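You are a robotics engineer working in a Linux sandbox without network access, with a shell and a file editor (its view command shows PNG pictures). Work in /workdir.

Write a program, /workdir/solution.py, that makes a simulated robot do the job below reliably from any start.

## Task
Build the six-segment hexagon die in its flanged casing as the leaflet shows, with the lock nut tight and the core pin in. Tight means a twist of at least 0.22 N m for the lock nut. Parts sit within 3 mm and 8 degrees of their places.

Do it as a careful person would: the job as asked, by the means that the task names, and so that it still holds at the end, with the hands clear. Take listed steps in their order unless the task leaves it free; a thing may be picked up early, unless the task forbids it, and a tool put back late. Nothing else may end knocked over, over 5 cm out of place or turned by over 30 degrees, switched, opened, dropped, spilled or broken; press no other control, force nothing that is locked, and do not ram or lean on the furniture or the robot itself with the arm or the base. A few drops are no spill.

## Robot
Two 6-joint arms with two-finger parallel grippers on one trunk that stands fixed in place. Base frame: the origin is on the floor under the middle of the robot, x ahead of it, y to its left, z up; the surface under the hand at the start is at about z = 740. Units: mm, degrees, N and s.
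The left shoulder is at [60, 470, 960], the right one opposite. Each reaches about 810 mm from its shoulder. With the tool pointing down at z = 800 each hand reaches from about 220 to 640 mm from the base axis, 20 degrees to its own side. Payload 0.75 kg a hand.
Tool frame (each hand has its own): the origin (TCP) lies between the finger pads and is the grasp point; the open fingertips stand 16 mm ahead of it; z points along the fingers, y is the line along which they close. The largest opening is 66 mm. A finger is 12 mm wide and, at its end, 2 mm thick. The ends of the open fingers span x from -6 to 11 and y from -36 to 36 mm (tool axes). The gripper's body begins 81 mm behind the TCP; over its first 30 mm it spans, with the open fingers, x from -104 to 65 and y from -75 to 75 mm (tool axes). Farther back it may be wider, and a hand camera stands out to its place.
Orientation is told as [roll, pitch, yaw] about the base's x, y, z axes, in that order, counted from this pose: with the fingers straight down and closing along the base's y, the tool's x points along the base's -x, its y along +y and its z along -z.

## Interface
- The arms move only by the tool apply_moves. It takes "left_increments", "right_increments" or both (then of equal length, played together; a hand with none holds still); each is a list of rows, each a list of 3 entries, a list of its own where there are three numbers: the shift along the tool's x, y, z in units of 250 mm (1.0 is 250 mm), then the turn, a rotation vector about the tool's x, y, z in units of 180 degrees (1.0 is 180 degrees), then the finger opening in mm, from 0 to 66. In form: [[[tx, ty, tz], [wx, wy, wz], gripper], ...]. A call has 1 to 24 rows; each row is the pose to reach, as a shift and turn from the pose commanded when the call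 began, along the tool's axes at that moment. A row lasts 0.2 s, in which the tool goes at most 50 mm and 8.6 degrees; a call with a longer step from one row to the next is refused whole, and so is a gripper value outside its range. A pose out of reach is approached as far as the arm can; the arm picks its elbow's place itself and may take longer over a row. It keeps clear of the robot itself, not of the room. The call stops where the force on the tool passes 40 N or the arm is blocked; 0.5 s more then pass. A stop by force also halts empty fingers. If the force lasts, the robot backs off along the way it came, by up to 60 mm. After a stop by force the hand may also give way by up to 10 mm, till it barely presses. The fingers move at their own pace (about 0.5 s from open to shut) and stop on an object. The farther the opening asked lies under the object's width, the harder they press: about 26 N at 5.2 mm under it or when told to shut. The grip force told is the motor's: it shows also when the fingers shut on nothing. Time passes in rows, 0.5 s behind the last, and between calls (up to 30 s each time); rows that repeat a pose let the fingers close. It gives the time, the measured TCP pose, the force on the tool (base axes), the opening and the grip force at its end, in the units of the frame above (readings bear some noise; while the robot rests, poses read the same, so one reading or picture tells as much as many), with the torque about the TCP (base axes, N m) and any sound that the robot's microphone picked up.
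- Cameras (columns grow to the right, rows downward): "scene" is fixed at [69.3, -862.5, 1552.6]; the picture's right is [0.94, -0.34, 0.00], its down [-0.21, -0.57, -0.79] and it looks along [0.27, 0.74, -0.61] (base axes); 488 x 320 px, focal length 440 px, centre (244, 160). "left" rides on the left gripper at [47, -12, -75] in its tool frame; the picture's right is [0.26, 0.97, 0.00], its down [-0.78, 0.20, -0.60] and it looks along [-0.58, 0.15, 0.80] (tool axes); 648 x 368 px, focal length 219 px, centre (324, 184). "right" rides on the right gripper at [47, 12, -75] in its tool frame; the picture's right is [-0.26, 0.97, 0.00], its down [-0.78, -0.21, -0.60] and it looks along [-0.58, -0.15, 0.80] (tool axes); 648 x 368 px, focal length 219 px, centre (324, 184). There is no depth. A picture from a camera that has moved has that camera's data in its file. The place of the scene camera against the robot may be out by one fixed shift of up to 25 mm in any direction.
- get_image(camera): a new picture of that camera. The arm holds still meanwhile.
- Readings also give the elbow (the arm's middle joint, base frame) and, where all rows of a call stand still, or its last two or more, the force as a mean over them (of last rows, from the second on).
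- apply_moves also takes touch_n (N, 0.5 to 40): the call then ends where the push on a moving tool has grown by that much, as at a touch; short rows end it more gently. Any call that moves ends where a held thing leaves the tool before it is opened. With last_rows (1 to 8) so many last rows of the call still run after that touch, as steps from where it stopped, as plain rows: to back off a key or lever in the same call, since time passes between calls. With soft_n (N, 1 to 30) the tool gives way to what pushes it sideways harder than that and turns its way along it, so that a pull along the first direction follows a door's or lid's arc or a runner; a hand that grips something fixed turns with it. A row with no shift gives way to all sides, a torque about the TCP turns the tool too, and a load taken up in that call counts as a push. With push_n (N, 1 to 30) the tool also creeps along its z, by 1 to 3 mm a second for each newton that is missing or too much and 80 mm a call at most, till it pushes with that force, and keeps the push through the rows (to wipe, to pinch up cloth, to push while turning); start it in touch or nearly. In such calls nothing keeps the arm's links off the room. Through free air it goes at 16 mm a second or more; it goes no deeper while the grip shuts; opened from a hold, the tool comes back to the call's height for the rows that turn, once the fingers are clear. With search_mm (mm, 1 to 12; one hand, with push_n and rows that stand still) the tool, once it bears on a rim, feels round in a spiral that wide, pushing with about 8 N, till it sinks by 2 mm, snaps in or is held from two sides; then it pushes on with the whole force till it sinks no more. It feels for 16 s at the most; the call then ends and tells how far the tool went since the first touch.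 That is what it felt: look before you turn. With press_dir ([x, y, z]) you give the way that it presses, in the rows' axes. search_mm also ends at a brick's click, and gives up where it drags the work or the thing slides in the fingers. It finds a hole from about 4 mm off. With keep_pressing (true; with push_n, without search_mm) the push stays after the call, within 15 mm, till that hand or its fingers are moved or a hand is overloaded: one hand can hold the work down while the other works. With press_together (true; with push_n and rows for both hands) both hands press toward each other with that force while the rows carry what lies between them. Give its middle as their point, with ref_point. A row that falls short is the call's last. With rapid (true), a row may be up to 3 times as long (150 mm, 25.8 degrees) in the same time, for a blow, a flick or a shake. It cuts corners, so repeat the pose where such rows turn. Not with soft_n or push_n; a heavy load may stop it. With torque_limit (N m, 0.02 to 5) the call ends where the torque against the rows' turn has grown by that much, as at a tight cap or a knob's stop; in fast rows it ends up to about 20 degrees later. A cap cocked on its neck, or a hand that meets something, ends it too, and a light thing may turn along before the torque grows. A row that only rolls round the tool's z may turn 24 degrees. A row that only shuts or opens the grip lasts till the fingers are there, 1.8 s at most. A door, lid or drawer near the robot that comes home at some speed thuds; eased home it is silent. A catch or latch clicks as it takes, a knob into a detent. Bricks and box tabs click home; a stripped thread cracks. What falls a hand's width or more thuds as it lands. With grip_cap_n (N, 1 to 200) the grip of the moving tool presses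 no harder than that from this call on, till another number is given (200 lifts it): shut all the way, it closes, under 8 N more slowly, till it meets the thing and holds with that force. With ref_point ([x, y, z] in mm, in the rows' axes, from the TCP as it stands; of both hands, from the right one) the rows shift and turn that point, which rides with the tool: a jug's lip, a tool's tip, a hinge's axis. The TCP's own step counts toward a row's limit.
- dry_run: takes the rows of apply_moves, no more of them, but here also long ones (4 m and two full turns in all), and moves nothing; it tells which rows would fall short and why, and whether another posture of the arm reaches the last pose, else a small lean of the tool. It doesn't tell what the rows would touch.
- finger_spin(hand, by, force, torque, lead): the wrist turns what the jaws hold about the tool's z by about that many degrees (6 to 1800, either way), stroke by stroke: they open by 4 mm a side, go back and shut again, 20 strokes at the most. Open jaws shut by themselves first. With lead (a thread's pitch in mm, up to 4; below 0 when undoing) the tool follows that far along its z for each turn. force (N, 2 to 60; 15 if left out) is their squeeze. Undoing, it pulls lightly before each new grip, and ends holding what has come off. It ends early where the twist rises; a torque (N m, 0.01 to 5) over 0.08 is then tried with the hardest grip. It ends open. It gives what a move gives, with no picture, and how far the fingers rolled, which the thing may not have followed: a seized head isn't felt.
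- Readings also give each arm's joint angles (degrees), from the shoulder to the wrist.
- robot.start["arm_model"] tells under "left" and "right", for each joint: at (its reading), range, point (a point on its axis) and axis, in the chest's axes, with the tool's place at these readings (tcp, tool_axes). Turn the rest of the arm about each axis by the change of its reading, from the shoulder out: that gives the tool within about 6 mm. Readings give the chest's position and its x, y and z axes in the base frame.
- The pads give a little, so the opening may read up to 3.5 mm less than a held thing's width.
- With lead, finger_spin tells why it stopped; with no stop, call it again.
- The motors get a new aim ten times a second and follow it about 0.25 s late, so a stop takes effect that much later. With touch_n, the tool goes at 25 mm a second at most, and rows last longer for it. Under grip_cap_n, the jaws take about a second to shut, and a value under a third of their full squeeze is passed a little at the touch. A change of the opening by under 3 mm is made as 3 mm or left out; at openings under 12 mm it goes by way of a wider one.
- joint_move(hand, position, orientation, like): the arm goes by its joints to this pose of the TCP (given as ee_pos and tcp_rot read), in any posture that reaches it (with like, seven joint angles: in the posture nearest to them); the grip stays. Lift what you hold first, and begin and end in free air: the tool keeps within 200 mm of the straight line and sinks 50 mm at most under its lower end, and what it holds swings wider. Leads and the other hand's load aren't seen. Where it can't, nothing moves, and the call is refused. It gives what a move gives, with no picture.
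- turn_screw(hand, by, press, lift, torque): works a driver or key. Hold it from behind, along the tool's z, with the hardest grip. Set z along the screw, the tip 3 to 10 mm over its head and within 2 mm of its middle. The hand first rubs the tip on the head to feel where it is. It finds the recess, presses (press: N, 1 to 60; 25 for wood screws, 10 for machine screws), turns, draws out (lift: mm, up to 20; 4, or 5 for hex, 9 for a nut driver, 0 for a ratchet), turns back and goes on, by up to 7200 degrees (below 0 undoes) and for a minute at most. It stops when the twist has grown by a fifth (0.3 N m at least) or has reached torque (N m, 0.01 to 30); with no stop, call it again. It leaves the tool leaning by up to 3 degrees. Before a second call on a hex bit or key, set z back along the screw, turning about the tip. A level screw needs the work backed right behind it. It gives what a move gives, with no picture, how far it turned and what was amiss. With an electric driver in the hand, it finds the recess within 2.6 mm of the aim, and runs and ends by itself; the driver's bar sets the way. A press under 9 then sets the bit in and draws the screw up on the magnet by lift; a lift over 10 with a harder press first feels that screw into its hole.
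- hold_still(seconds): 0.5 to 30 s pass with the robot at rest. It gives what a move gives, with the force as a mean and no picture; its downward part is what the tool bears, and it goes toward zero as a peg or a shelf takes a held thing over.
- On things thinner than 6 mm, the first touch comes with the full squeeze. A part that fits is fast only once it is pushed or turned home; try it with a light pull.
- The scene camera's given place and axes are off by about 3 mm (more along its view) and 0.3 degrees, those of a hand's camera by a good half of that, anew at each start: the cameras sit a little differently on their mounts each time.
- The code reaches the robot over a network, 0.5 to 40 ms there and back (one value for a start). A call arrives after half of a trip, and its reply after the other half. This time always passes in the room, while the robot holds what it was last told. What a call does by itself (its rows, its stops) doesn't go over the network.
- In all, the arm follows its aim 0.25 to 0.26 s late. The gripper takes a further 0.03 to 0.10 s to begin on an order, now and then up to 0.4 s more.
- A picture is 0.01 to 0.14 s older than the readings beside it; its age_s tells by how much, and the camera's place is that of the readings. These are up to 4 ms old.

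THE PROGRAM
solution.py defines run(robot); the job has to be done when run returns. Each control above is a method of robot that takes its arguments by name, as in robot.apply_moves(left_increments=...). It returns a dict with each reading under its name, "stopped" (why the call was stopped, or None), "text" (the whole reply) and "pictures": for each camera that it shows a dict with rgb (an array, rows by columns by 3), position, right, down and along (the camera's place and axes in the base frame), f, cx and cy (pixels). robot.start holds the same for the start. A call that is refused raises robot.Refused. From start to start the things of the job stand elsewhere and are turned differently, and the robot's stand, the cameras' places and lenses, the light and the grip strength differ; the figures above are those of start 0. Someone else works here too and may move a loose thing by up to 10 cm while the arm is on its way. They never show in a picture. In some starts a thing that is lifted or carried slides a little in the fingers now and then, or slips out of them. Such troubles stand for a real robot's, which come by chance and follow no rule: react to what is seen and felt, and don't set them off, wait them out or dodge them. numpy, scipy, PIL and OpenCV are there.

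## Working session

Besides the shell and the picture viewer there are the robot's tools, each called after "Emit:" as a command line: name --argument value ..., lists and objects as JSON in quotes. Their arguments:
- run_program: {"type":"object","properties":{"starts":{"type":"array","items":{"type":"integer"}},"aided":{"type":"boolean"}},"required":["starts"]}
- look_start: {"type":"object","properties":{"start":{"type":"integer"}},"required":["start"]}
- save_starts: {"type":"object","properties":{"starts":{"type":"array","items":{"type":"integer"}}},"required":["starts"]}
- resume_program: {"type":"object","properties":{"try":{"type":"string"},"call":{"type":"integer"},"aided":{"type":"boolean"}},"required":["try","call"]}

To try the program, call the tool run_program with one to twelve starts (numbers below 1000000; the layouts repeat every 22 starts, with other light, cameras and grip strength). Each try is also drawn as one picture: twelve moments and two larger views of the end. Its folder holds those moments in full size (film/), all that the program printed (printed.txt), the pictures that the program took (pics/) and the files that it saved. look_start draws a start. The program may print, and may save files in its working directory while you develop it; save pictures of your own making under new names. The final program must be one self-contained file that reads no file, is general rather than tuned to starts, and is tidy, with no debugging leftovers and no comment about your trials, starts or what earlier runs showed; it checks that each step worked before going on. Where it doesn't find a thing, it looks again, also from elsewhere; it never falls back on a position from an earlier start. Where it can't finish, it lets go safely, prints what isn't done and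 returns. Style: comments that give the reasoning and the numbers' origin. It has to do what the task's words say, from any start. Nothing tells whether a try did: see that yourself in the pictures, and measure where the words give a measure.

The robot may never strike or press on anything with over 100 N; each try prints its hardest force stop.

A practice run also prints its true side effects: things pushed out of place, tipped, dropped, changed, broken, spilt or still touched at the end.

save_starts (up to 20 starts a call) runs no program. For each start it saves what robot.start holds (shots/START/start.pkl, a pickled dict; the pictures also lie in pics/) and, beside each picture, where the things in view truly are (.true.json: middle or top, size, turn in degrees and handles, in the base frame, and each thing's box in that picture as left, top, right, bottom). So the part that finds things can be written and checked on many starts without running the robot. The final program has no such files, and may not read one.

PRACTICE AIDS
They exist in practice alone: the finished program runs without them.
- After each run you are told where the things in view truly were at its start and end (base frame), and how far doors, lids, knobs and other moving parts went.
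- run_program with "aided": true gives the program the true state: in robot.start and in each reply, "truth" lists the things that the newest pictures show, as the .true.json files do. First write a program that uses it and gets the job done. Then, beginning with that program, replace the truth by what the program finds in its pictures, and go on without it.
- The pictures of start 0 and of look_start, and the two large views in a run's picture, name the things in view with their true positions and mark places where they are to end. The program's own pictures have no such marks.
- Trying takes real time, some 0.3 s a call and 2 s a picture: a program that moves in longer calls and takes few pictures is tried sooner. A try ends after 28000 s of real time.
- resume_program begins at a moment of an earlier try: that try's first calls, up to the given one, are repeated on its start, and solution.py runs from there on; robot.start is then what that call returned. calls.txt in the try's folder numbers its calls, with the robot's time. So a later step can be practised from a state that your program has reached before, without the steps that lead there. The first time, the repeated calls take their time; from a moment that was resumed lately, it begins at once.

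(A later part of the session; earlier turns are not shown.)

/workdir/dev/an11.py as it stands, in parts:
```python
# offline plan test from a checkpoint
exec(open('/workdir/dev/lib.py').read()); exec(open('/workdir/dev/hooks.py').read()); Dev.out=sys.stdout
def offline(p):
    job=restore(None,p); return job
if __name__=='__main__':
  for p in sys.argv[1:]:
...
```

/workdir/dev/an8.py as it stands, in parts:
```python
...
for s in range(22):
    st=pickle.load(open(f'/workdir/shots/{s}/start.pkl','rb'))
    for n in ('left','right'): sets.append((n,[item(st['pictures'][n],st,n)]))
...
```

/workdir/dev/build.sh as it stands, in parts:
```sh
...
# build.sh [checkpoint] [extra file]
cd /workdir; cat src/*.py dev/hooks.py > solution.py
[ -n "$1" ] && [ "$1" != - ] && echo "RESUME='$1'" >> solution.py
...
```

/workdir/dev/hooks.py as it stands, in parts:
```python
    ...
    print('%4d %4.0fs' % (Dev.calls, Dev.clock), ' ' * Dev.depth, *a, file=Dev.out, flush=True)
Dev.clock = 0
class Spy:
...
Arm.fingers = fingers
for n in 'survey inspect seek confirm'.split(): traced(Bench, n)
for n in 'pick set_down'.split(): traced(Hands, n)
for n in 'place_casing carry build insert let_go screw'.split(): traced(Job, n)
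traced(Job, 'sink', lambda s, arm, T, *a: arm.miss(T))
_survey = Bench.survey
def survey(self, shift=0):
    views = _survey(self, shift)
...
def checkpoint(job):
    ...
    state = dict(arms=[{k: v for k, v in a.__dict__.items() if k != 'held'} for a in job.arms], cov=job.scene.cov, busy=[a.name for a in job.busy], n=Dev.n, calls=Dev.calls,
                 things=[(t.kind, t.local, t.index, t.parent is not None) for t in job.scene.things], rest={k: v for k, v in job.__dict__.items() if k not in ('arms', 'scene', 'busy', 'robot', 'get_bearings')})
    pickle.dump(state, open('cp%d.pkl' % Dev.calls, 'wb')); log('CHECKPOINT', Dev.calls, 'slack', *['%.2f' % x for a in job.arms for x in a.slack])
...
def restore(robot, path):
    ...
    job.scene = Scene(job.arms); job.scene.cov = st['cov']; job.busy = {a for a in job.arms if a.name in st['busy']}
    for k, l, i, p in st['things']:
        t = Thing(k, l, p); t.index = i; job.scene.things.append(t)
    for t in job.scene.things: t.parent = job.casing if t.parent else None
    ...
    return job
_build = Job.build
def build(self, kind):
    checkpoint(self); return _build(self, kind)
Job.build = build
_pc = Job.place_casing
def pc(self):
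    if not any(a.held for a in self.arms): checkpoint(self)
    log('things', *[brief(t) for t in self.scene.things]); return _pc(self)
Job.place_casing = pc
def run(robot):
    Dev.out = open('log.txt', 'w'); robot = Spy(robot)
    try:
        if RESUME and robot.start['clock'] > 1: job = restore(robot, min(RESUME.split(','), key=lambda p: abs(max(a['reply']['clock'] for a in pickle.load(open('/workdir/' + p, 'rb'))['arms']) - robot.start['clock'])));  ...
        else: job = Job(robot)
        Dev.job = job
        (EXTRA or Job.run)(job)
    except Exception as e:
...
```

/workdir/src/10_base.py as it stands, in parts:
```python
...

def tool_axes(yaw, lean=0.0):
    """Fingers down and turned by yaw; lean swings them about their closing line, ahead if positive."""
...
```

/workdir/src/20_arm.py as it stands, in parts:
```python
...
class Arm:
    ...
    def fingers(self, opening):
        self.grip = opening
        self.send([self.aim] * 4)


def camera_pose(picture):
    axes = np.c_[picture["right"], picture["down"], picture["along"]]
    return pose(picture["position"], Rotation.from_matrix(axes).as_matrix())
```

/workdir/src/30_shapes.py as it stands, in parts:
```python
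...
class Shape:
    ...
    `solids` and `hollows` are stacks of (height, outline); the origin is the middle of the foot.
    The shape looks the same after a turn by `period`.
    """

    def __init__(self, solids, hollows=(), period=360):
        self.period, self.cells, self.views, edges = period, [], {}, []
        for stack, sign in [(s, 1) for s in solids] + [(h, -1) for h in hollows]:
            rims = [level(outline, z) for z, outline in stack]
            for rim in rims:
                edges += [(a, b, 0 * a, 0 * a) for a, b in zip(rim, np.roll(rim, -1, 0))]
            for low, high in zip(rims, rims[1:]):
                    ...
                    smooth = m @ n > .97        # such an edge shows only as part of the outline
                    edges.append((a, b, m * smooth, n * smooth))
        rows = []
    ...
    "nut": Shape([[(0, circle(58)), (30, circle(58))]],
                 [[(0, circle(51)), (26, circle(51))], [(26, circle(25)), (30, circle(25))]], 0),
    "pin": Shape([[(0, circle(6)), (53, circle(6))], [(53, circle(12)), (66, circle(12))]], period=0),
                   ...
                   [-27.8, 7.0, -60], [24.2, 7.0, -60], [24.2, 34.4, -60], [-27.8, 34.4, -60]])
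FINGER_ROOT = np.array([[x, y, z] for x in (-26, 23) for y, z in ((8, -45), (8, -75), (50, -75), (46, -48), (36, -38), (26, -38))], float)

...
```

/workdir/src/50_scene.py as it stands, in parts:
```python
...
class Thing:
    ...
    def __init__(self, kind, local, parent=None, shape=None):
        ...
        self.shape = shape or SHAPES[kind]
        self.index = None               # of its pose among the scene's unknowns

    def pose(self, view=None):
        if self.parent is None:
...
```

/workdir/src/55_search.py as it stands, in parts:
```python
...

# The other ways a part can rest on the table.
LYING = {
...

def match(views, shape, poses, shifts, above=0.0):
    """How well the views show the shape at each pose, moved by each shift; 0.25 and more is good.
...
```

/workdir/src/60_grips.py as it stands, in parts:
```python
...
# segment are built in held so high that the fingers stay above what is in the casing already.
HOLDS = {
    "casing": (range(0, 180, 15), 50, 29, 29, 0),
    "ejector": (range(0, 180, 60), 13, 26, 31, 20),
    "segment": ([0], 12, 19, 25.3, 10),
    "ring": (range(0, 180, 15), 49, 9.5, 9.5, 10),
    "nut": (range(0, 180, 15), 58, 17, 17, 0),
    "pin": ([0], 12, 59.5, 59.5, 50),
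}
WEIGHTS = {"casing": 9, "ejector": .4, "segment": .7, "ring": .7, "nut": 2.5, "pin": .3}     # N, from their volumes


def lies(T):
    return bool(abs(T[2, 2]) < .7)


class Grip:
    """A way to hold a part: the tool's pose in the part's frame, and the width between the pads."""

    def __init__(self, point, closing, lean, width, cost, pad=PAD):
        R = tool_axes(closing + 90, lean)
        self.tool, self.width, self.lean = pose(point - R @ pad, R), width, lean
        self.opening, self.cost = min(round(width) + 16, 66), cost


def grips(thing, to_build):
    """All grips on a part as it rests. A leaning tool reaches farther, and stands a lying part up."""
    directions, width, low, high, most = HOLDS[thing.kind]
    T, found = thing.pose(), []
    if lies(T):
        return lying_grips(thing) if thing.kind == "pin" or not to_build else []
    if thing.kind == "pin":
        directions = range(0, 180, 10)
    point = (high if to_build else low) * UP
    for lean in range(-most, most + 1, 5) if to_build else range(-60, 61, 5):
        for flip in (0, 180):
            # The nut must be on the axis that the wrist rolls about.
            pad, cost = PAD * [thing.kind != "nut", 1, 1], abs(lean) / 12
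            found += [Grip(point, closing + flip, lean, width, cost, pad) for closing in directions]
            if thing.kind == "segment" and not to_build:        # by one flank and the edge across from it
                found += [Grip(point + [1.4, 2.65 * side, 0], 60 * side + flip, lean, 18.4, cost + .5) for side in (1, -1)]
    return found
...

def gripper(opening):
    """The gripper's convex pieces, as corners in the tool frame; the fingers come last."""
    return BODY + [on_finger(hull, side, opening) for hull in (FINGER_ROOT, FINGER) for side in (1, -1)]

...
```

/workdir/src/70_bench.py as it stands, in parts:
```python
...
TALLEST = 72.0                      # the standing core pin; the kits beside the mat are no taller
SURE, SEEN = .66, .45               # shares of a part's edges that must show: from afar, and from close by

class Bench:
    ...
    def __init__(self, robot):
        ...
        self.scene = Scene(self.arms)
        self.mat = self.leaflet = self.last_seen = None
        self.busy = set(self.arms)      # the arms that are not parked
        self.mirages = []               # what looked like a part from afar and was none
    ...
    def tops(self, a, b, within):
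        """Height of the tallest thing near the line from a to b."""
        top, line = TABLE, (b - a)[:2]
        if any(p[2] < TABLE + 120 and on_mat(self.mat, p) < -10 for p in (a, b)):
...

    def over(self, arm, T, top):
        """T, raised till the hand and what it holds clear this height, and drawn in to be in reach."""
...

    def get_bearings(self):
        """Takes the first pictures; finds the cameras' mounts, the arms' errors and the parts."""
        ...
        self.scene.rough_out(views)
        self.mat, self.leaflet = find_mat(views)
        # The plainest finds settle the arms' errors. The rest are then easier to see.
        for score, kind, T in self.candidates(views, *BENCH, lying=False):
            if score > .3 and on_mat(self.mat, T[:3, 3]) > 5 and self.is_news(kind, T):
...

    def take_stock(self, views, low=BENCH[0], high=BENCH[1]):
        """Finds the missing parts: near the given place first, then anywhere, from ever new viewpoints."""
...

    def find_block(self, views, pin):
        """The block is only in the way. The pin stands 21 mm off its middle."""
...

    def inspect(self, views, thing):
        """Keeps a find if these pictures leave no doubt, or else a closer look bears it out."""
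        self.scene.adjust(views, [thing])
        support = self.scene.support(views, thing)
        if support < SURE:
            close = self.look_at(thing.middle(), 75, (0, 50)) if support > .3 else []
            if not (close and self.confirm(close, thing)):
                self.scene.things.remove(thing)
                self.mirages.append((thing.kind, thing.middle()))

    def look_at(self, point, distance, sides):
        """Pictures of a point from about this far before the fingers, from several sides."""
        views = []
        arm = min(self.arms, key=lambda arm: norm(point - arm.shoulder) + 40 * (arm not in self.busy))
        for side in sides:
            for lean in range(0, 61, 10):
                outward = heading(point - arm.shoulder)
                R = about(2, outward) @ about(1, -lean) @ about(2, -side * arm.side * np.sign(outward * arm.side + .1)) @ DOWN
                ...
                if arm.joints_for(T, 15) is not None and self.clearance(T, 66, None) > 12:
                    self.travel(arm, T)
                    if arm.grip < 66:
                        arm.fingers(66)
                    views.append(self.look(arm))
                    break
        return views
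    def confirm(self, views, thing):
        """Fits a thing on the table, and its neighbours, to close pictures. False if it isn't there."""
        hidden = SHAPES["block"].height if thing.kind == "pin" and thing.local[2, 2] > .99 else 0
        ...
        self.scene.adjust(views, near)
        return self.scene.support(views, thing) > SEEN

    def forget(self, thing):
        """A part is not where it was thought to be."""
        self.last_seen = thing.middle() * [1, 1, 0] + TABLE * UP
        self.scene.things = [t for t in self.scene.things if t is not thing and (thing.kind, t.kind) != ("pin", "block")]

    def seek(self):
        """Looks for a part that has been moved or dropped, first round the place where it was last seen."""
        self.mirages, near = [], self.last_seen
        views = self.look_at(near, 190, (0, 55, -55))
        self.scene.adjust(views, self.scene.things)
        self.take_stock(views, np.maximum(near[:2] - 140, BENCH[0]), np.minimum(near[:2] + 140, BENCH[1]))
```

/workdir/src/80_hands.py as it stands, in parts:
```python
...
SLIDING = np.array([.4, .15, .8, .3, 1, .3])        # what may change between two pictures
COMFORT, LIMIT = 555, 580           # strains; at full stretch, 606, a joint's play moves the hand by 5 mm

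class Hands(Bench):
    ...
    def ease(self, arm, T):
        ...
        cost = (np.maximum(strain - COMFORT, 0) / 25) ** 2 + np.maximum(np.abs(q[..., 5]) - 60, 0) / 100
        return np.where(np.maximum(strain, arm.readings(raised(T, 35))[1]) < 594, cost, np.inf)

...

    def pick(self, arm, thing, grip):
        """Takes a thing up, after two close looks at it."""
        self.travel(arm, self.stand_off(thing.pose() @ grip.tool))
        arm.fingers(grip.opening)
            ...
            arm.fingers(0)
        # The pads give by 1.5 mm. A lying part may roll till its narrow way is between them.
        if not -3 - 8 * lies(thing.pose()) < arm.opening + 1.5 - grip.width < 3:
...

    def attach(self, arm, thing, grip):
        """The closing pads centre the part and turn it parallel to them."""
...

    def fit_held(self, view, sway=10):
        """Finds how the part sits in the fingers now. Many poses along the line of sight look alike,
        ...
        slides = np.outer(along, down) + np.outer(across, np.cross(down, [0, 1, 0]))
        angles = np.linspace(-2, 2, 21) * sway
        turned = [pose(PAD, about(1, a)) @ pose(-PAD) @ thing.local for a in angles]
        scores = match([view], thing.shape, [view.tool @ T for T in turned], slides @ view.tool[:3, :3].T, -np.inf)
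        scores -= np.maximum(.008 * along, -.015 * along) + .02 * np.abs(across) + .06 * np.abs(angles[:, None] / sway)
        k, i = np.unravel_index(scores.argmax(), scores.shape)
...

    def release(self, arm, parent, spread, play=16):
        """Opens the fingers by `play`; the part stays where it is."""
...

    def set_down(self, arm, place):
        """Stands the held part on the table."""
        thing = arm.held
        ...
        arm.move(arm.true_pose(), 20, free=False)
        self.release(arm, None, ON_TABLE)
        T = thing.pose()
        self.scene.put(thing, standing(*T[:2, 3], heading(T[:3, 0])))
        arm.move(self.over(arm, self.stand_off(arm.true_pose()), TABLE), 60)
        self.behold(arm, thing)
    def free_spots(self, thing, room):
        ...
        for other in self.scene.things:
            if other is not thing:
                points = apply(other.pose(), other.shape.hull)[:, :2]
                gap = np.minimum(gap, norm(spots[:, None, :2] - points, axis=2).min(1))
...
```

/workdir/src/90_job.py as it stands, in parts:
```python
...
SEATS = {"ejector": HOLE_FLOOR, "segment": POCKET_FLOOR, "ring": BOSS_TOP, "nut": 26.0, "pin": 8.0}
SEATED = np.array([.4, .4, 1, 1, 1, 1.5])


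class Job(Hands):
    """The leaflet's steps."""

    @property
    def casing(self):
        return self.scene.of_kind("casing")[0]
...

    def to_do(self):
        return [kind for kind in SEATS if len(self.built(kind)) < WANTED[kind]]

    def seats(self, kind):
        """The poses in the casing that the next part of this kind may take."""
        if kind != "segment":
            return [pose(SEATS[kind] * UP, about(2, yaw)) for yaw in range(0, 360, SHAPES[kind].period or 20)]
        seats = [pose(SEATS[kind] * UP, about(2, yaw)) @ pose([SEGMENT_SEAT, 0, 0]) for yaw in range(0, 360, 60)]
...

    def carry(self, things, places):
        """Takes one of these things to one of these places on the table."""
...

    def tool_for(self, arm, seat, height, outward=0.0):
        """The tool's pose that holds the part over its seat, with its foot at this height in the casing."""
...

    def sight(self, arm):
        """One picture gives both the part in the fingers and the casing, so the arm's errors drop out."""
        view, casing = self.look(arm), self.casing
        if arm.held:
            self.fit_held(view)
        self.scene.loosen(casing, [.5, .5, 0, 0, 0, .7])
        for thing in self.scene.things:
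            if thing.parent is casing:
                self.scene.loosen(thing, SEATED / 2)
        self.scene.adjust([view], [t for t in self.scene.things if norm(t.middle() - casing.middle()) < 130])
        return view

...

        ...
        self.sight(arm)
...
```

```bash
cd /workdir
grep -n -A8 "^HOLDS" src_bak1/60_grips.py; python3 - <<'E'
import sys; sys.path.insert(0,'dev')
from ed import *
# ---- geometry
sub('src/10_base.py','def tool_axes(','''def off_line(points, a, b):
    """The level distance of points from the line between a and b; any of the three may be many."""
    p, line = (points - a)[..., :2], (b - a)[..., :2]
    share = np.clip((p * line).sum(-1) / ((line * line).sum(-1) + 1e-9), 0, 1)
    return norm(p - share[..., None] * line, axis=-1)


def tool_axes(''')
# ---- arm
sub('src/20_arm.py','''        self.send([self.aim] * 4)
''','''        self.send([self.aim] * 4)

    def roll(self, by, rate, **options):
        """Turns the wrist by `rate` degrees a row; still rows before that let a push build up.
        Gives the torque against tightening at the end, or None after a stop. The aim is lost."""
        angles = np.sign(by) * np.clip((np.arange(round(abs(by) / rate) + 5) - 2) * rate, 0, abs(by))
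        rows = [[[0, 0, 0], [0, 0, float(angle) / 180], float(self.grip)] for angle in angles]
        self.read(self.robot.apply_moves(**{self.name + "_increments": rows}, **options))
        return None if self.reply["stopped"] else self.reply[self.name + "_torque"][2]
''')
# ---- shapes
sub('src/30_shapes.py','''    The shape looks the same after a turn by `period`.
    """

    def __init__(self, solids, hollows=(), period=360):''','''    The shape looks the same after a turn by `period`. Below the height `dark`, a hollow shows no edges.
    """

    def __init__(self, solids, hollows=(), period=360, dark=0):''')
sub('src/30_shapes.py','''            rims = [level(outline, z) for z, outline in stack]
            for rim in rims:
                edges += [(a, b, 0 * a, 0 * a) for a, b in zip(rim, np.roll(rim, -1, 0))]''','''            rims = [level(outline, z) for z, outline in stack]
            for rim in rims:
                edges += [(a, b, 0 * a, 0 * a) for a, b in zip(rim, np.roll(rim, -1, 0)) if sign > 0 or a[2] >= dark]''')
sub('src/30_shapes.py','''                    edges.append((a, b, m * smooth, n * smooth))''','''                    edges += [(a, b, m * smooth, n * smooth)] * bool(sign > 0 or a[2] >= dark)''')
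sub('src/30_shapes.py','''[[(0, circle(51)), (26, circle(51))], [(26, circle(25)), (30, circle(25))]], 0),''','''[[(0, circle(51)), (24, circle(51))], [(24, circle(25)), (30, circle(25))]], 0, 25),''')
sub('src/30_shapes.py','''FINGER_ROOT =''','''FEELER = FINGER + [0, 0, 2] * (FINGER[:, 2:] > 0)       # the tips touch 2 mm ahead of what the camera shows of them
FINGER_ROOT =''')
# ---- search
between('src/55_search.py','# The other ways a part can rest','def match(','''def laid(kind, height, roll=0.0, tilt=90.0):
    """A part on its side with its middle at this height, rolled about its axis."""
    return pose(height * UP, about(1, tilt) @ about(2, roll)) @ pose(-SHAPES[kind].middle)


# The ways a part can lie on the table. A segment lies on its inner face, a flank or its outer face.
LYING = {
    "ejector": [laid("ejector", 6.7)],
    "segment": [laid("segment", 6, 180), laid("segment", 6.2, 120), laid("segment", 6)],
    "pin": [laid("pin", 4.9, tilt=86.8)],
}


def standing(x, y, yaw):
    return pose([x, y, TABLE], about(2, yaw))


def lies(T):
    return bool(abs(T[2, 2]) < .7)


def resting(kind, T):
    """The pose in which a part comes to rest that is let go at T."""
    rest = max([np.eye(4)] + LYING.get(kind, []), key=lambda rest: rest[2, :3] @ T[2, :3])
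    turn = T[:3, :3] @ rest[:3, :3].T
    yaw = np.arctan2(turn[1, 0] - turn[0, 1], turn[0, 0] + turn[1, 1]) / RAD
    return standing(*apply(T, SHAPES[kind].middle)[:2], yaw) @ rest


''')
# ---- grips
between('src/60_grips.py','HOLDS = {','def gripper(opening)','''HOLDS = {
    "casing": (range(0, 180, 15), 50, 31.5, 31.5, 0),
    "ejector": (range(0, 180, 60), 13, 27, 33, 20),
    "segment": ([0], 12, 20, 26.8, 10),
    "ring": (range(0, 180, 15), 49, 10.5, 10.5, 10),
    "nut": (range(0, 180, 15), 58, 18, 18, 0),
    "pin": (range(0, 180, 10), 12, 61, 61, 55),
}
WEIGHTS = {"ejector": .4, "segment": .7, "ring": .7, "nut": 2.5, "pin": .3}     # N, from their volumes


def pinch(point, closing, lean, pad=PAD):
    """The tool's pose that closes on a point along this heading."""
    R = tool_axes(closing + 90, lean)
    return pose(point - R @ pad, R)


class Grip:
    """A way to hold a part: the tool's pose in the part's frame, and the width between the pads."""

    def __init__(self, tool, width, cost):
        self.tool, self.width, self.cost = tool, width, cost
        self.opening = min(round(width) + 16, 66)


def grips(thing, to_build):
    """All grips on a part as it rests. A leaning tool reaches farther."""
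    directions, width, low, high, most = HOLDS[thing.kind]
    if lies(thing.pose()):
        return lying_grips(thing) if thing.kind == "pin" or not to_build else []
    point, found = (high if to_build else low) * UP, []
    pad = PAD * [thing.kind != "nut", 1, 1]     # the nut must be on the axis that the wrist rolls about
    for lean in range(-most, most + 1, 5) if to_build else range(-60, 61, 5):
        for flip in (0, 180):
            cost = abs(lean) / 12
            found += [Grip(pinch(point, closing + flip, lean, pad), width, cost) for closing in directions]
            if thing.kind == "segment" and not to_build:        # by one flank and the edge across from it
                found += [Grip(pinch(point + [1.4, 2.65 * side, 0], 60 * side + flip, lean), 18.4, cost + .5)
                          for side in (1, -1)]
    return found


def lying_grips(thing):
    """Level pinches with the fingertips close to the table. As the tool swings over, a pinch across
    the part stands it up, and one on its two ends rolls it. A segment squirts out of the first kind
    unless it lies on its inner face, with its widest edges on top."""
    T, shape, ways, found = thing.pose(), thing.shape, [], []
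    axis = heading(T[:3, 2])
    if thing.kind != "segment" or T[2, 0] > .9:
        width = np.ptp(shape.hull @ T[:3, :3].T @ about(2, axis)[:, 1])
        ways.append((apply(T, (shape.height - 8) * UP), axis + 90, width))
    if thing.kind != "pin":
        ways.append((thing.middle(), axis, shape.height))
    for point, closing, width in ways:
        for flip in (0, 180):
            for lean in range(-55, 56, 5):
                tool = pinch(point, closing + flip, lean)
                tool = raised(tool, TABLE + 1.3 - apply(tool, FEELER)[:, 2].min())
                found.append(Grip(inverse(T) @ tool, width, abs(lean) / 60))
    return found


''')
sub('src/60_grips.py','for hull in (FINGER_ROOT, FINGER) for','for hull in (FINGER_ROOT, FEELER) for')
E
```

```text
11:HOLDS = {
12-    "casing": (range(0, 180, 15), 29, 50, 0),
13-    "ejector": (range(0, 180, 60), 33, 13, 0),
14-    "segment": ([0], 26.5, 12, 0),
15-    "ring": (range(0, 180, 15), 9.5, 49, 0),
16-    "nut": (range(0, 180, 15), 17, 58, 0),
17-    "pin": (range(0, 180, 15), 59.5, 12, 50),
18-}
19-WEIGHTS = {"casing": 9, "ejector": .4, "segment": .7, "ring": .7, "nut": 2.5, "pin": .3}     # N, from their volumes
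```

```bash
cd /workdir && python3 - <<'E'
import sys; sys.path.insert(0,'dev')
from ed import *
f='src/70_bench.py'
sub(f,'''SURE, SEEN = .66, .45               # shares of a part's edges that must show: from afar, and from close by''',
'''# Shares of a part's edges that must show: to be found from afar, from close by, and to be still there.
SURE, SEEN, THERE = .66, .45, .33''')
sub(f,'''        self.mat = self.leaflet = self.last_seen = None
''','''        self.mat = self.leaflet = None
        self.lost = []                  # parts that are not where they were thought to be
''')
between(f,'''        top, line = TABLE, (b - a)[:2]''','''    def over(''','''        top = TABLE + TALLEST * any(p[2] < TABLE + 120 and on_mat(self.mat, p) < -10 for p in (a, b))
        for thing in self.scene.things:
            if not isinstance(thing.parent, Arm) and off_line(thing.middle(), a, b) < within + thing.shape.radius:
                top = max(top, apply(thing.pose(), thing.shape.hull)[:, 2].max())
        return top

''')
sub(f,'''        self.mat, self.leaflet = find_mat(views)
        self.take_stock(views)
''','''        self.mat, self.leaflet = find_mat(views)
        self.take_stock(views, *BENCH)
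''')
between(f,'''    def take_stock(''','''    def find_block''','''    def take_stock(self, views, low, high):
        """Looks into the likeliest matches for the missing parts."""
        for score, kind, T in self.candidates(views, low, high)[:14]:
            if score > .17 and self.is_news(kind, T):
                self.inspect(views, self.scene.add(Thing(kind, T)))
        for pin in self.scene.of_kind("pin"):
            if pin.parent is None and not lies(pin.local) and not self.scene.of_kind("block"):
                self.find_block(views, pin)

''')
between(f,'''    def inspect(''','''    def look_at(''','''    def inspect(self, views, thing):
        """Keeps a find if these pictures leave no doubt; else closer ones tell what is there, if anything."""
        self.scene.adjust(views, [thing])
        support, place = self.scene.support(views, thing), thing.middle()
        if support > SURE and not lies(thing.local):
            return
        close = self.look_at(place, 75, (0, 50, -50)) if support > .3 else []
        self.scene.things.remove(thing)
        for _, kind, T in self.candidates(close, place[:2] - 15, place[:2] + 15)[:1] if close else []:
            if self.is_news(kind, T):
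                find = self.scene.add(Thing(kind, T))
                if self.confirm(close, find) > SEEN:
                    return
                self.scene.things.remove(find)
        self.mirages.append((thing.kind, place))

''')
sub(f,'''                    self.travel(arm, T)
                    if arm.grip < 66:
                        arm.fingers(66)
                    views.append(self.look(arm))
                    break''','''                    views.append(self.look_from(arm, T))
                    break''')
between(f,'''    def survey(self, shift=0):''','''    def get_bearings''','''    def look_from(self, arm, T):
        self.travel(arm, T)
        if arm.grip < 66 and not arm.held:
            arm.fingers(66)
        return self.look(arm)

    def survey(self, shift=0):
        return [self.look_from(arm, pose([x - shift, arm.side * (y + shift), z], tool_axes(arm.side * (yaw + shift), lean)))
                for arm in self.arms for x, y, z, yaw, lean in SURVEY]

''')
sub(f,'''to close pictures. False if it isn't there."""''','''to close pictures. Gives its support."""''')
sub(f,'''        return self.scene.support(views, thing) > SEEN
''','''        return self.scene.support(views, thing)
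''')
between(f,'''    def forget(self, thing):''',None,'''    def forget(self, thing):
        """A part is not where it was thought to be. The casing is kept for the sake of what is in it."""
        self.lost.append((thing.kind, thing.middle() * [1, 1, 0] + TABLE * UP))
        if thing.kind != "casing":
            block = self.scene.of_kind("block") * (thing.kind == "pin" and thing.parent is None and not lies(thing.local))
            self.scene.things = [t for t in self.scene.things if t not in [thing] + block]

    def searches(self, near):
        """Pictures, and the rectangle to search in them: first round a place, then all over the bench
        from ever new viewpoints."""
        if near is not None:
            yield self.look_at(near, 190, (0, 55, -55)), np.maximum(near[:2] - 140, BENCH[0]), np.minimum(near[:2] + 140, BENCH[1])
        for shift in (0, 25, -15):
            yield (self.survey(shift), *BENCH)

    def seek(self, kind, near=None):
        """Looks for a part that has been moved, dropped or overlooked."""
        self.mirages = []
        for views, low, high in self.searches(near):
            if kind == "casing" and kind not in self.missing():
                if self.find_casing(views, low, high):
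                    return
                continue
            self.scene.adjust(views, self.scene.things)
            self.take_stock(views, low, high)
            if kind not in self.missing():
                return
        raise Trouble("can't find the " + kind)

    def find_casing(self, views, low, high):
        """Finds the casing again. Of its two ways round, that nearer to the last one is taken."""
        casing = self.scene.of_kind("casing")[0]
        before = casing.local
        for _, T in sweep(views, casing.shape, np.eye(4), low, high, keep=2):
            self.scene.put(casing, T @ pose(R=about(2, 180 * (T[:3, 0] @ before[:3, 0] < 0))))
            close = self.look_at(casing.middle(), 90, (0, 50))
            if close and self.confirm(close, casing) > SEEN:
                return True
        self.scene.put(casing, before)
        return False
''')

f='src/80_hands.py'
sub(f,'''        return np.where(np.maximum(strain, arm.readings(raised(T, 35))[1]) < 594, cost, np.inf)''',
'''        steep = T[..., 2, 2] < -.48     # flatter than 61 degrees, the gripper's body is on the table
        return np.where(steep & (np.maximum(strain, arm.readings(raised(T, 35))[1]) < 594), cost, np.inf)''')
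sub(f,'''    def pick(self, arm, thing, grip):
        """Takes a thing up, after two close looks at it."""
''','''    def grasp(self, arm, thing, grip):
        """Closes the fingers on a thing, after two close looks at it."""
''')
between(f,'''        # The pads give by 1.5 mm.''','''    def attach(''','''        if arm.grip or abs(arm.opening + 1.5 - grip.width) > 3:      # the pads give by 1.5 mm
            arm.fingers(grip.opening)
            arm.move(self.stand_off(T), 60, free=False)
            if lies(thing.pose()):      # it may lie on another face than it seemed to
                self.forget(thing)
            raise Trouble("the fingers did not get round the " + thing.kind)

    def pick(self, arm, thing, grip):
        self.grasp(arm, thing, grip)
        T = thing.pose() @ grip.tool
        self.attach(arm, thing, grip)
        arm.move(raised(T, 28), 50, free=thing.kind != "pin")

    def behold(self, arm, thing):
        if self.confirm([self.look(arm)], thing) < THERE:
            self.forget(thing)
            raise Trouble("the %s is not where it was" % thing.kind)

''')
sub(f,'def fit_held(self, view, sway=10):','def fit_held(self, view):')
sub(f,'np.linspace(-2, 2, 21) * sway','np.arange(-20, 21, 2.0)')
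sub(f,'.06 * np.abs(angles[:, None] / sway)','.006 * np.abs(angles[:, None])')
between(f,'''    def release(''','''    def set_down(''','''    def release(self, arm, local, parent=None, play=16):
        """Opens the fingers by `play`; the part is then expected at `local`."""
        thing, arm.held = arm.held, None
        self.scene.put(thing, local, parent, SEATED if parent else ON_TABLE)
        arm.doubt[:, 0, 0] += (SAG * WEIGHTS[thing.kind] / 25) ** 2
        arm.fingers(min(arm.opening + 1.5 + play, 66))

''')
sub(f,'"""Stands the held part on the table."""','"""Puts the held part on the table."""')
sub(f,'''        self.release(arm, None, ON_TABLE)
        T = thing.pose()
        self.scene.put(thing, standing(*T[:2, 3], heading(T[:3, 0])))
''','''        self.release(arm, resting(thing.kind, thing.pose()))
''')
sub(f,'''COMFORT, LIMIT =''','''SEATED = np.array([.4, .4, .2, .8, .8, 1.5])        # a part's play in its seat
COMFORT, LIMIT =''')
sub(f,'''            if other is not thing:
                points''','''            if other is not thing and not isinstance(other.parent, Arm):
                points''')

f='src/90_job.py'
sub(f,'''SEATED = np.array([.4, .4, 1, 1, 1, 1.5])
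''','''DIE_TOP = 50.0                      # of the seated segments and the ring
THREAD_START, PITCH = 32.0, 2.0     # the height of the nut's foot where the thread takes, and its pitch
TWIST, LEAST_TWIST = .29, .23       # N m: aimed at, and accepted; the task asks for 0.22
# How to put down a part that can't be stood up yet, and the cost of that. A segment comes nearer to
# standing on its inner face; let go on a sharp edge, it falls onto a flank.
LAID = {"ejector": [(LYING["ejector"][0], 6)], "pin": [(LYING["pin"][0], 6)],
        "segment": [(LYING["segment"][0], 6), (laid("segment", 10.6, 90), 14)]}
''')
sub(f,'''    """The leaflet's steps."""
''','''    """The leaflet's steps."""

    twist = 0.0                     # that the lock nut has been seen to bear
''')
between(f,'''    def to_do(self):''','''    def seats(''','''    def to_do(self):
        steps = [kind for kind in SEATS if len(self.built(kind)) < WANTED[kind]]
        if self.twist < LEAST_TWIST:
            steps.insert(len(steps) - ("pin" in steps), "tight nut")
        return steps

''')
between(f,'''    def carry(self, things, places):''','''    def tool_for(''','''    # -- making ready

    def stations(self, thing, lane=None):
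        """For each arm, places to put a part, and their costs. It should stand well inside the mat, with
        room round it, where a hand that reaches the casing can take it upright, and off the casing's `lane`."""
        spots, gaps = self.free_spots(thing, thing.shape.radius + 14)
        takers = [arm for arm in self.arms if self.strain(arm, self.casing.middle(), 70) < LIMIT + 8] or self.arms
        strain = np.min([self.strain(arm, spots) for arm in takers], axis=0)
        way = norm((spots - thing.middle())[:, :2], axis=1)
        cost = np.maximum(strain - COMFORT + 10, 0) / 12 + 8 * (strain > LIMIT) + np.maximum(25 - gaps, 0) / 15
        cost += np.maximum(70 - on_mat(self.mat, spots), 0) / 30 + way / 300 + 100 * (way < 25 and thing.parent is None)
        if lane is not None:
            cost += 100 * (off_line(spots, *lane) < LANE + thing.shape.radius + 12)
        rests = [(np.eye(4), 0)] * (thing.kind != "pin")
        if lies(thing.pose()) or thing.parent or thing.kind == "pin":
            rests += LAID.get(thing.kind, [])
        places = {}
        for arm in self.arms:
            poses, costs, own = [], [], self.strain(arm, spots)
            for rest, extra in rests:
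                # A part that is laid down needs room for a leaning gripper, and reach from all sides.
                total = cost + extra + np.maximum(own - COMFORT, 0) / 40
                total += lies(rest) * (np.maximum(own - 470, 0) / 40 + np.maximum(60 - gaps, 0) / 20)
                best = []
                for i in np.argsort(total):
                    if total[i] < 100 and len(best) < 10 and all(norm(spots[i] - spots[k]) > 20 for k in best):
                        best.append(i)
                        poses += [standing(*spots[i, :2], yaw) @ rest for yaw in range(0, 360, 20)]
                        costs += [total[i]] * 18
            places[arm] = np.reshape(poses, (-1, 4, 4)), np.array(costs)
        return places

    def shift(self, things, lane=None):
        """Takes the first of these parts that can be taken to a better place or posture. If none can,
        a neighbour makes room."""
        near = [t for t in self.scene.things if t.kind in SEATS and t.parent is None and t not in things]
        near = sorted((norm(t.middle() - things[0].middle()), k, t) for k, t in enumerate(near))
        for thing in things + [t for distance, _, t in near if distance < 110]:
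            plan = self.best_plan([thing], self.stations(thing, lane), False)
            if plan:
                _, arm, grip, place = plan
                self.pick(arm, thing, grip)
                return self.set_down(arm, place)
        raise Trouble("no way to take hold of the " + things[0].kind)

    def place_casing(self):
        """Step 1: the casing has to stand where an upright hand reaches it. It is too heavy to lift,
        so it is slid there, once the parts in its way have been moved."""
        casing, here = self.casing, self.casing.local[:3, 3]
        spots = grid(here[:2] - 160, here[:2] + 160, 10).reshape(-1, 3) + TABLE * UP
        strain = np.min([self.strain(arm, spots, 70) for arm in self.arms], axis=0)
        others = [t for t in self.scene.things if t.parent is None and t is not casing]
        in_way = np.array([off_line(apply(t.local, t.shape.hull[::max(len(t.shape.hull) // 24, 1)])[:, None], here, spots).min(0)
                           < LANE for t in others]).reshape(len(others), len(spots))
        cost = np.array([100 if t.kind in ("block", "pin") else 2 for t in others]) @ in_way
        cost = cost + norm(spots - here, axis=1) / 60 + np.maximum(strain - COMFORT + 10, 0) / 8
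        goal = spots[(cost + 100 * ((strain > LIMIT - 12) | (on_mat(self.mat, spots) < 50))).argmin()]
        blockers = [t for t, way in zip(others, in_way[:, (spots == goal).all(1)]) if way[0] and t.kind in SEATS]
        if blockers:
            return self.shift(blockers, (here, goal))
        place = pose(goal - here) @ casing.local
        plan = self.plan(casing, dict.fromkeys(self.arms, (place[None], np.zeros(1))), False)
        if plan is None:
            raise Trouble("no way to take hold of the casing")
        _, arm, grip, _ = plan
        self.grasp(arm, casing, grip)
        T = arm.true_pose()
        local = inverse(T) @ casing.local
        try:
            arm.move(pose(goal - casing.local[:3, 3] + 2 * UP) @ T, 30, free=False)
            arm.move(arm.true_pose(), 20, free=False)
        finally:
            self.scene.put(casing, resting("casing", arm.true_pose() @ local))
            arm.fingers(66)
        arm.move(self.over(arm, self.stand_off(arm.true_pose()), TABLE), 60, free=False)
        self.behold(arm, casing)

    # -- building

''')
sub(f,'''100 * (way < 25 and thing.parent is None)''','''100 * (way < 25) * (thing.parent is None)''')
sub(f,'''DIE_TOP = 50.0 ''','''LANE = 53.0                         # the flange's radius and 7 mm
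DIE_TOP = 50.0 ''')
between(f,'''    def sight(self, arm):''','''    def sink(''','''    def sight(self, arm):
        """One picture gives both the part in the fingers and the casing, so the arm's errors drop out."""
        view, casing = self.look(arm), self.casing
        if arm.held:
            self.fit_held(view)
        _, T = refine([view], casing.shape, casing.local, 9, 16)
        if norm(apply(T, casing.shape.hull) - apply(casing.local, casing.shape.hull), axis=1).max() > 4:
            self.scene.put(casing, T)
        self.scene.loosen(casing, [.5, .5, 0, 0, 0, .7])
        for thing in self.scene.things:
            if thing.parent is casing:
                self.scene.put(thing, thing.seat, casing, SEATED + [0, 0, 1.5 * (thing.kind == "nut"), 0, 0, 0])
        self.scene.adjust([view], [t for t in self.scene.things if norm(t.middle() - casing.middle()) < 130])
        if max(self.scene.support([view], t) for t in [casing] + self.built("nut")) < THERE:
            self.forget(casing)
            raise Trouble("the casing is not where it was")
        return view

''')
sub(f,'FINGER[:2])[:, 2].min()','FEELER[:2])[:, 2].min()')
between(f,'''    def let_go(''',None,'''    def let_go(self, arm, seat, play):
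        arm.held.seat = seat
        self.release(arm, seat, self.casing, play)
        arm.move(raised(arm.true_pose(), 22), 40, free=False)

    def press(self, arm, thing):
        """Presses a segment home with the shut fingers, and so feels whether its top is where it belongs."""
        def tool(height):
            R = arm.true_pose()[:3, :3]
            tip = FEELER[:2].mean(0)
            lowest = (R @ (FEELER[:2] - tip).T)[2].min()
            return pose(apply(self.casing.pose() @ thing.seat, [1, 0, height - POCKET_FLOOR - lowest]) - R @ tip, R)

        arm.fingers(0)
        arm.move(tool(DIE_TOP + 5), 40, free=False)
        arm.settle(tool(DIE_TOP + 5), 2, 2)
        for depth in (5, 14):
            arm.move(tool(DIE_TOP - depth), 20, free=False)
            proud = -arm.miss(tool(DIE_TOP))[2]
            if proud < 1.8:
                break
        arm.move(tool(DIE_TOP + 18), 40, free=False)
        return proud

    def check_seat(self, arm, thing):
        arm.fingers(max(arm.grip, 45))
        view = self.sight(arm)
        if self.scene.support([view], thing) < THERE:
            self.forget(thing)
            raise Trouble("the %s is not in its seat" % thing.kind)

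    def build(self, kind):
        """Builds in a part of this kind, or else brings one to where that can be done from."""
        seats = np.array([self.casing.pose() @ seat for seat in self.seats(kind)])
        things = sorted(self.loose(kind), key=lambda t: (not lies(t.local), norm(t.middle() - self.casing.middle())))
        plan = self.best_plan(things, dict.fromkeys(self.arms, (seats, np.zeros(len(seats)))), True)
        if plan is None:
            return self.shift(things)
        thing, arm, grip, place = plan
        seat = inverse(self.casing.pose()) @ place
        self.pick(arm, thing, grip)
        if kind == "ejector":
            self.insert(arm, seat, BOSS_TOP - 8, POCKET_FLOOR, BOSS_TOP + 1.5, sway=3)
            self.let_go(arm, seat, 8)
        elif kind == "segment":
            self.insert(arm, seat, DIE_TOP, BOSS_TOP, DIE_TOP + .3, outward=7, sway=2)
            self.let_go(arm, seat, 5)
            if abs(self.press(arm, thing)) > 2.5:
                self.forget(thing)
                raise Trouble("the segment is not in its seat")
        elif kind == "ring":
            self.insert(arm, seat, DIE_TOP, DIE_TOP, BOSS_TOP + 1.5, sway=3)
            self.let_go(arm, seat, 12)
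        elif kind == "nut":
            seat = pose((THREAD_START - SEATS[kind]) * UP) @ seat
            self.insert(arm, seat, DIE_TOP, DIE_TOP, 0)
            self.let_go(arm, seat, 12)
        else:
            self.insert(arm, seat, 56, 46, 56)
            self.let_go(arm, seat, 12)
        self.check_seat(arm, thing)

    # -- the lock nut

    def grip_nut(self, arm, nut, roll):
        """Takes the nut on the wrist's axis, with the wrist at this angle."""
        def tool():
            T = self.casing.pose() @ pose((nut.seat[2, 3] + HOLDS["nut"][2] + PAD[2]) * UP, DOWN)
            return T @ pose(R=about(2, roll - arm.readings(T)[0][5]))

        if norm(arm.miss(tool())[:3]) > 6:
            self.travel(arm, raised(tool(), 24))
            self.sight(arm)
            arm.settle(raised(tool(), 24), 1.5)
        arm.move(tool(), 60, free=False)
        arm.settle(tool(), .8, 4)
        arm.fingers(0)
        if abs(arm.opening + 1 - HOLDS["nut"][1]) > 3:
            raise Trouble("the fingers did not get round the nut")

    def leave_nut(self, arm, nut, turned):
        """Lets go without turning back, and sees how far down the nut is."""
        arm.fingers(66)
        arm.resync()
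        nut.seat = pose(max(nut.seat[2, 3] - PITCH * turned / 360, SEATS["nut"]) * UP)
        self.scene.loosen(self.casing, [2, 2, 0, 0, 0, 4])
        self.sight(arm)
        nut.seat = pose(nut.local[2, 3] * UP)

    def screw(self):
        """Runs the nut down stroke by stroke till the torque rises, then tightens it."""
        nut, idle = self.built("nut")[0], []
        arm = min(self.arms, key=lambda arm: self.strain(arm, nut.middle(), 70) - 30 * (arm in self.busy))
        arm.fingers(66)
        for _ in range(9):              # it takes five
            self.grip_nut(arm, nut, -114)
            torque = arm.roll(228, 12, push_n=6, torque_limit=.15)
            self.leave_nut(arm, nut, arm.q[5] + 114)
            if torque is None or torque > .25:
                break
            idle.append(torque)
        if nut.seat[2, 3] > SEATS["nut"] + 1.2:
            self.grip_nut(arm, nut, 114)
            arm.roll(-228, 12, push_n=4)
            self.leave_nut(arm, nut, -228)
            raise Trouble("the nut does not go down")
        self.tighten(arm, nut, np.median(idle) if idle else .1)

    def tighten(self, arm, nut, idle):
        """Only the table's friction holds the casing: 0.19 N m, and 0.011 more for each newton of push.
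        But the push also eats into the pads' hold, so it is raised step by step till the twist suffices.
        No stop on torque is used here, since the wrist swings back after one and loosens the nut."""
        twists, held_at = [0, 0], np.inf
        for push in (6, 7, 8, 9, 9, 10, 10, 11, 12):
            if abs(arm.true_pose()[2, 3] - held_at) > 4:    # the pads have slid down the nut
                self.leave_nut(arm, nut, 0)
                self.grip_nut(arm, nut, -60)
                held_at = arm.true_pose()[2, 3]
            torque = arm.roll(8 if twists[-1] > .15 else 16, 2, push_n=push)
            twists.append((torque or 0) - idle)
            self.twist = max(self.twist, np.mean(twists[-2:]))      # one reading is only good to 0.03
            if self.twist > TWIST:
                break
        self.leave_nut(arm, nut, 0)
        if self.twist < LEAST_TWIST:
            raise Trouble("the nut is not tight")

    # -- the whole

    def free_hand(self, arm):
        """After a trouble, a part that is still held is put on the table; one that is gone is noted."""
        thing = arm.held
        if arm.opening < arm.width - 3:
            self.forget(thing)
            arm.held = None
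            return
        arm.move(self.over(arm, arm.true_pose(), self.tops(thing.middle(), thing.middle(), 30)), 40, free=False)
        self.fit_held(self.look(arm))
        places, costs = self.stations(thing)[arm]
        costs = costs + self.ease(arm, places @ inverse(thing.local))
        for k in np.argsort(costs)[:np.isfinite(costs).sum()]:
            if self.clearance(places[k] @ inverse(thing.local), min(round(arm.width) + 18, 66), thing) > 8:
                return self.set_down(arm, places[k])
        raise Trouble("no place to put the %s down" % thing.kind)

    def step(self):
        """Does what comes next. Each step starts from what is known then, so any may be tried again."""
        step = self.to_do()[0]
        holders = [arm for arm in self.arms if arm.held]
        for arm in self.arms:
            if arm.grip == 0 and not arm.held:
                arm.fingers(min(arm.opening + 16, 66))
                arm.resync()
        if self.lost:
            self.seek(*self.lost.pop())
        elif holders:
            self.free_hand(holders[0])
        elif "casing" in self.missing():
            self.seek("casing")
        elif step == "tight nut":
            self.screw()
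        elif not self.loose(step):
            self.seek(step)
        elif step != "pin" and min(self.strain(arm, self.casing.middle(), 70) for arm in self.arms) > LIMIT + 8 * bool(self.built("ejector")):
            self.place_casing()
        else:
            self.build(step)

    def run(self):
        self.get_bearings()
        in_a_row = 0
        for _ in range(90):             # a job without troubles takes 11 to 22 steps
            if not self.to_do() or in_a_row > 4:
                break
            try:
                self.step()
                in_a_row = 0
            except Trouble as trouble:
                in_a_row += 1
                print("Trouble:", trouble)
        for arm in list(self.busy):
            self.park(arm)
        print("Not done: " + ", ".join(self.to_do()) if self.to_do() else
              "The die is built; the nut bore %.2f N m." % self.twist)


def run(robot):
    Job(robot).run()
''')
sub('src/50_scene.py','''        self.index = None               # of its pose among the scene's unknowns
''','''        self.index = None               # of its pose among the scene's unknowns
        self.seat = None                # where it was put in the casing
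''')
# ---- hooks
f='dev/hooks.py'
sub(f,"'place_casing carry build insert let_go screw'","'place_casing shift build insert let_go screw press tighten grip_nut free_hand'")
sub(f,"'survey inspect seek confirm'","'survey inspect seek confirm forget find_casing'")
sub(f,"things=[(t.kind, t.local, t.index, t.parent is not None) for t in job.scene.things]","things=[(t.kind, t.local, t.index, t.parent is not None, t.seat) for t in job.scene.things]")
sub(f,"""    for k, l, i, p in st['things']:
        t = Thing(k, l, p); t.index = i; job.scene.things.append(t)""","""    job.__dict__.setdefault('lost', [])
    for k, l, i, p, *seat in st['things']:
        t = Thing(k, l, p); t.index = i; job.scene.things.append(t)
        if p and not seat:
            R = about(2, round(heading(l[:3, 0]) / 60) * 60); seat = [pose(SEATS[k] * UP + R[:, 0] * SEGMENT_SEAT * (k == 'segment'), R)]
        t.seat = seat[0] if seat else None""")
between(f,"_build = Job.build","def run(robot)","""_build = Job.build
_step = Job.step
def step(self):
    if not any(a.held for a in self.arms): checkpoint(self)
    if not getattr(Dev, 'listed', 0): Dev.listed = 1; log('things', *[brief(t) for t in self.scene.things])
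    return _step(self)
Job.step = step
_roll = Arm.roll
def roll(self, by, rate, **k):
    r = _roll(self, by, rate, **k); log('roll', by, k, '->', r, 'F', np.array(self.reply[self.name + '_wrist_force']), 'z %.1f q %.0f' % (self.true_pose()[2, 3] - TABLE, self.q[5])); return r
Arm.roll = roll
_leave = Job.leave_nut
def leave(self, arm, nut, turned):
    _leave(self, arm, nut, turned); log('nut at %.1f' % nut.seat[2, 3], *([tr('lock nut'), tr('casing')] if Dev.truth else []))
Job.leave_nut = leave
""")
sub(f,"Dev.clock = 0","Dev.clock = 0; Dev.truth = None")
E
cat > dev/an12.py <<'E'
# offline: play the whole plan for each layout with nominal arms
exec(open('/workdir/dev/lib.py').read())
class Done(Exception): pass
def sim(s, mod=None):
    st=pickle.load(open(f'/workdir/shots/{s}/start.pkl','rb'))
    class R: start=st
    job=Job(R); tr=truth(s); out=[]
    seen=set()
    for k,c,yaw,tilt in tr:
        if k in SHAPES and not (k=='nut' and c[1]>330) :
            if k=='nut' and 'nut' in seen: continue
            seen.add(k)
            T=standing(c[0],c[1],yaw)
            if k=='pin': T=raised(T,6)
            if k=='ejector' and tilt: T=T@LYING[k][0]
            job.scene.add(Thing(k,T))
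    ys=np.array([t.middle()[1] for t in job.scene.things]); y0=np.median(ys)
    job.mat=ConvexHull(np.array([[215,y0-330],[215,y0+330],[680,y0-330],[680,y0+330]])).equations; job.leaflet=standing(690,y0,0)
    def pick(arm,thing,grip): job.cur=(arm,thing,grip); job.busy={arm}; T=thing.pose()@grip.tool; out.append('%s:%s%d'%(arm.name[0],thing.kind[:3],np.degrees(np.arccos(-T[2,2]))+.5))
    def sd(arm,place): job.scene.put(job.cur[1],resting(job.cur[1].kind,place)); out[-1]+='>(%d,%d%s)'%(*place[:2,3],' L%d'%np.degrees(np.arccos(np.clip(place[2,0],-1,1))) if lies(place) else '')
    def ins(arm,seat,*a,**k): t=job.cur[1]; t.seat=seat; job.scene.put(t,seat,job.casing); raise Done
    def grasp(arm,thing,grip): raise Done
    def screw(): job.twist=1
    job.pick=pick; job.set_down=sd; job.insert=ins; job.screw=screw; job.grasp=grasp
    plan=job.plan
    def plan2(thing,places,b):
        r=plan(thing,places,b)
        if thing.kind=='casing' and r: out.append('%s:SLIDE%d>(%d,%d)'%(r[1].name[0],np.degrees(np.arccos(-r[2].tool[2,2]))+.5,*r[3][:2,3])); job.scene.put(thing,r[3])
        return r
    job.plan=plan2
    if mod: mod(job)
    t=time.time()
    for i in range(30):
        if not job.to_do(): break
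        try: job.step()
        except Done: pass
        except Trouble as e: out.append('TROUBLE '+str(e)); break
    print(s,len(out),'%.0fs'%(time.time()-t),' '.join(out))
if __name__=='__main__':
    for s in map(int,sys.argv[1:]): sim(s)
E
(timeout 500 python3 dev/an12.py 0 1 2 3 4 5 6 7 8 9 10 > /tmp/a.txt 2>&1 & timeout 500 python3 dev/an12.py 11 12 13 14 15 16 17 18 19 20 21 > /tmp/b.txt 2>&1; wait); cat /tmp/a.txt /tmp/b.txt | cut -c1-420 | head -50
```

```text
0 15 1s l:eje20 r:seg0 r:seg0 l:seg10>(336,-8) r:seg0 l:seg30>(336,-8) r:seg0 l:seg0>(324,4) r:seg0 l:seg0>(324,4) r:seg0 l:rin0>(300,16) r:rin0 r:nut0 r:pin10
1 12 0s r:eje0 r:seg0 l:seg10 l:seg10 l:seg10 l:seg10 r:seg30>(552,-284) r:seg0 r:rin0 r:nut10>(420,-68) r:nut0 r:pin0
Traceback (most recent call last):
  File "/workdir/dev/an12.py", line 40, in <module>
    for s in map(int,sys.argv[1:]): sim(s)
                                    ~~~^^^
  File "/workdir/dev/an12.py", line 35, in sim
    try: job.step()
         ~~~~~~~~^^
  File "/workdir/src/90_job.py", line 371, in step
    self.seek(step)
    ~~~~~~~~~^^^^^^
  File "/workdir/src/70_bench.py", line 223, in seek
    for views, low, high in self.searches(near):
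                            ~~~~~~~~~~~~~^^^^^^
  File "/workdir/src/70_bench.py", line 218, in searches
    yield (self.survey(shift), *BENCH)
           ~~~~~~~~~~~^^^^^^^
  File "/workdir/src/70_bench.py", line 99, in survey
    return [self.look_from(arm, pose([x - shift, arm.side * (y + shift), z], tool_axes(arm.side * (yaw + shift), lean)))
            ~~~~~~~~~~~~~~^^^^^^^^^^^^^^^^^^^^^^^^^^^^^^^^^^^^^^^^^^^^^^^^^^^^^^^^^^^^^^^^^^^^^^^^^^^^^^^^^^^^^^^^^^^^^^
  File "/workdir/src/70_bench.py", line 93, in look_from
    self.travel(arm, T)
    ~~~~~~~~~~~^^^^^^^^
  File "/workdir/src/70_bench.py", line 65, in travel
    arm.move(stop, 120 if arm.held else 200)
    ~~~~~~~~^^^^^^^^^^^^^^^^^^^^^^^^^^^^^^^^
  File "/workdir/src/20_arm.py", line 195, in move
    self.follow(self.line(self.q, goal, speed), free)
    ~~~~~~~~~~~^^^^^^^^^^^^^^^^^^^^^^^^^^^^^^^^^^^^^^
  File "/workdir/src/20_arm.py", line 157, in follow
    self.send(aims + [aims[-1], last - self.sag(last)])
    ~~~~~~~~~^^^^^^^^^^^^^^^^^^^^^^^^^^^^^^^^^^^^^^^^^^
  File "/workdir/src/20_arm.py", line 137, in send
    reply = self.robot.apply_moves(**{self.name + "_increments": rows}, **options)
            ^^^^^^^^^^^^^^^^^^^^^^
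AttributeError: type object 'R' has no attribute 'apply_moves'
11 12 0s l:eje0 l:seg0 l:seg0 l:seg0 l:seg0 r:seg10 r:seg20>(324,4) l:seg0 r:rin10 r:nut0>(312,-8) l:nut0 r:pin15
12 17 1s r:eje0>(288,-20) l:eje0 l:seg0 l:seg10 r:seg20>(336,4) l:seg0 r:seg35>(336,4) l:seg5 r:seg30>(336,4) l:seg5 r:seg0>(336,4) l:seg5 r:rin0>(312,-8) l:rin0 r:nut0>(312,-8) l:nut0 r:pin35
13 13 0s r:eje10 r:seg0 r:seg0 r:seg0 r:seg10 l:seg0>(336,-8) r:seg0 l:seg0>(300,16) r:seg0 r:rin0 r:nut20>(492,-140) r:nut0 r:pin0
14 12 0s l:eje20 l:seg10 l:seg0 l:seg5 l:seg10 l:seg10>(288,-32) r:seg0 l:seg25>(288,-32) r:seg5 r:rin5 r:nut0 r:pin35
15 12 0s r:eje0>(312,16) l:eje0 l:seg0 l:seg0 l:seg0 l:seg0 l:seg0 l:seg5 l:rin0 r:nut0>(312,-8) l:nut0 l:pin35
16 14 1s l:eje20 l:seg0 l:seg0 l:seg0 l:seg0 l:seg20>(552,244) l:seg0 r:seg0>(336,4) l:seg0 r:rin0>(288,-20) l:rin0 l:nut35>(444,88) l:nut0 l:pin35
17 14 0s r:eje25>(288,-20) l:eje5 l:seg0 l:seg5 l:seg5 l:seg5 r:seg10>(336,4) l:seg10 r:seg0>(312,-8) l:seg5 l:rin5 l:nut20>(468,112) l:nut0 l:pin40
18 12 0s l:eje15 l:seg0 l:seg0 l:seg0 l:seg0 l:seg0 l:seg0 l:rin25>(480,124) l:rin0 l:nut10>(408,52) l:nut0 l:pin45
19 16 1s r:eje5 r:seg10 r:seg20>(348,-20) r:seg0 l:seg5>(336,-8) r:seg0 l:seg25>(336,-8) r:seg0 r:seg20>(516,-320) r:seg0 l:seg0>(300,16) r:seg0 l:rin0>(324,4) r:rin0 r:nut0 r:pin0
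20 13 0s r:eje0 r:seg0 r:seg0 r:seg0 r:seg5 l:seg0>(336,-8) r:seg0 l:seg0>(300,16) r:seg0 r:rin10 r:nut30>(444,-92) r:nut0 r:pin0
21 16 0s r:eje0 l:seg0>(276,-20) r:seg0 l:seg15>(288,-44) r:seg0 l:seg0>(276,-20) r:seg0 l:seg0>(276,-20) r:seg0 l:seg0>(276,-20) r:seg0 l:seg0>(276,-20) r:seg0 r:rin0 r:nut0 r:pin10
```

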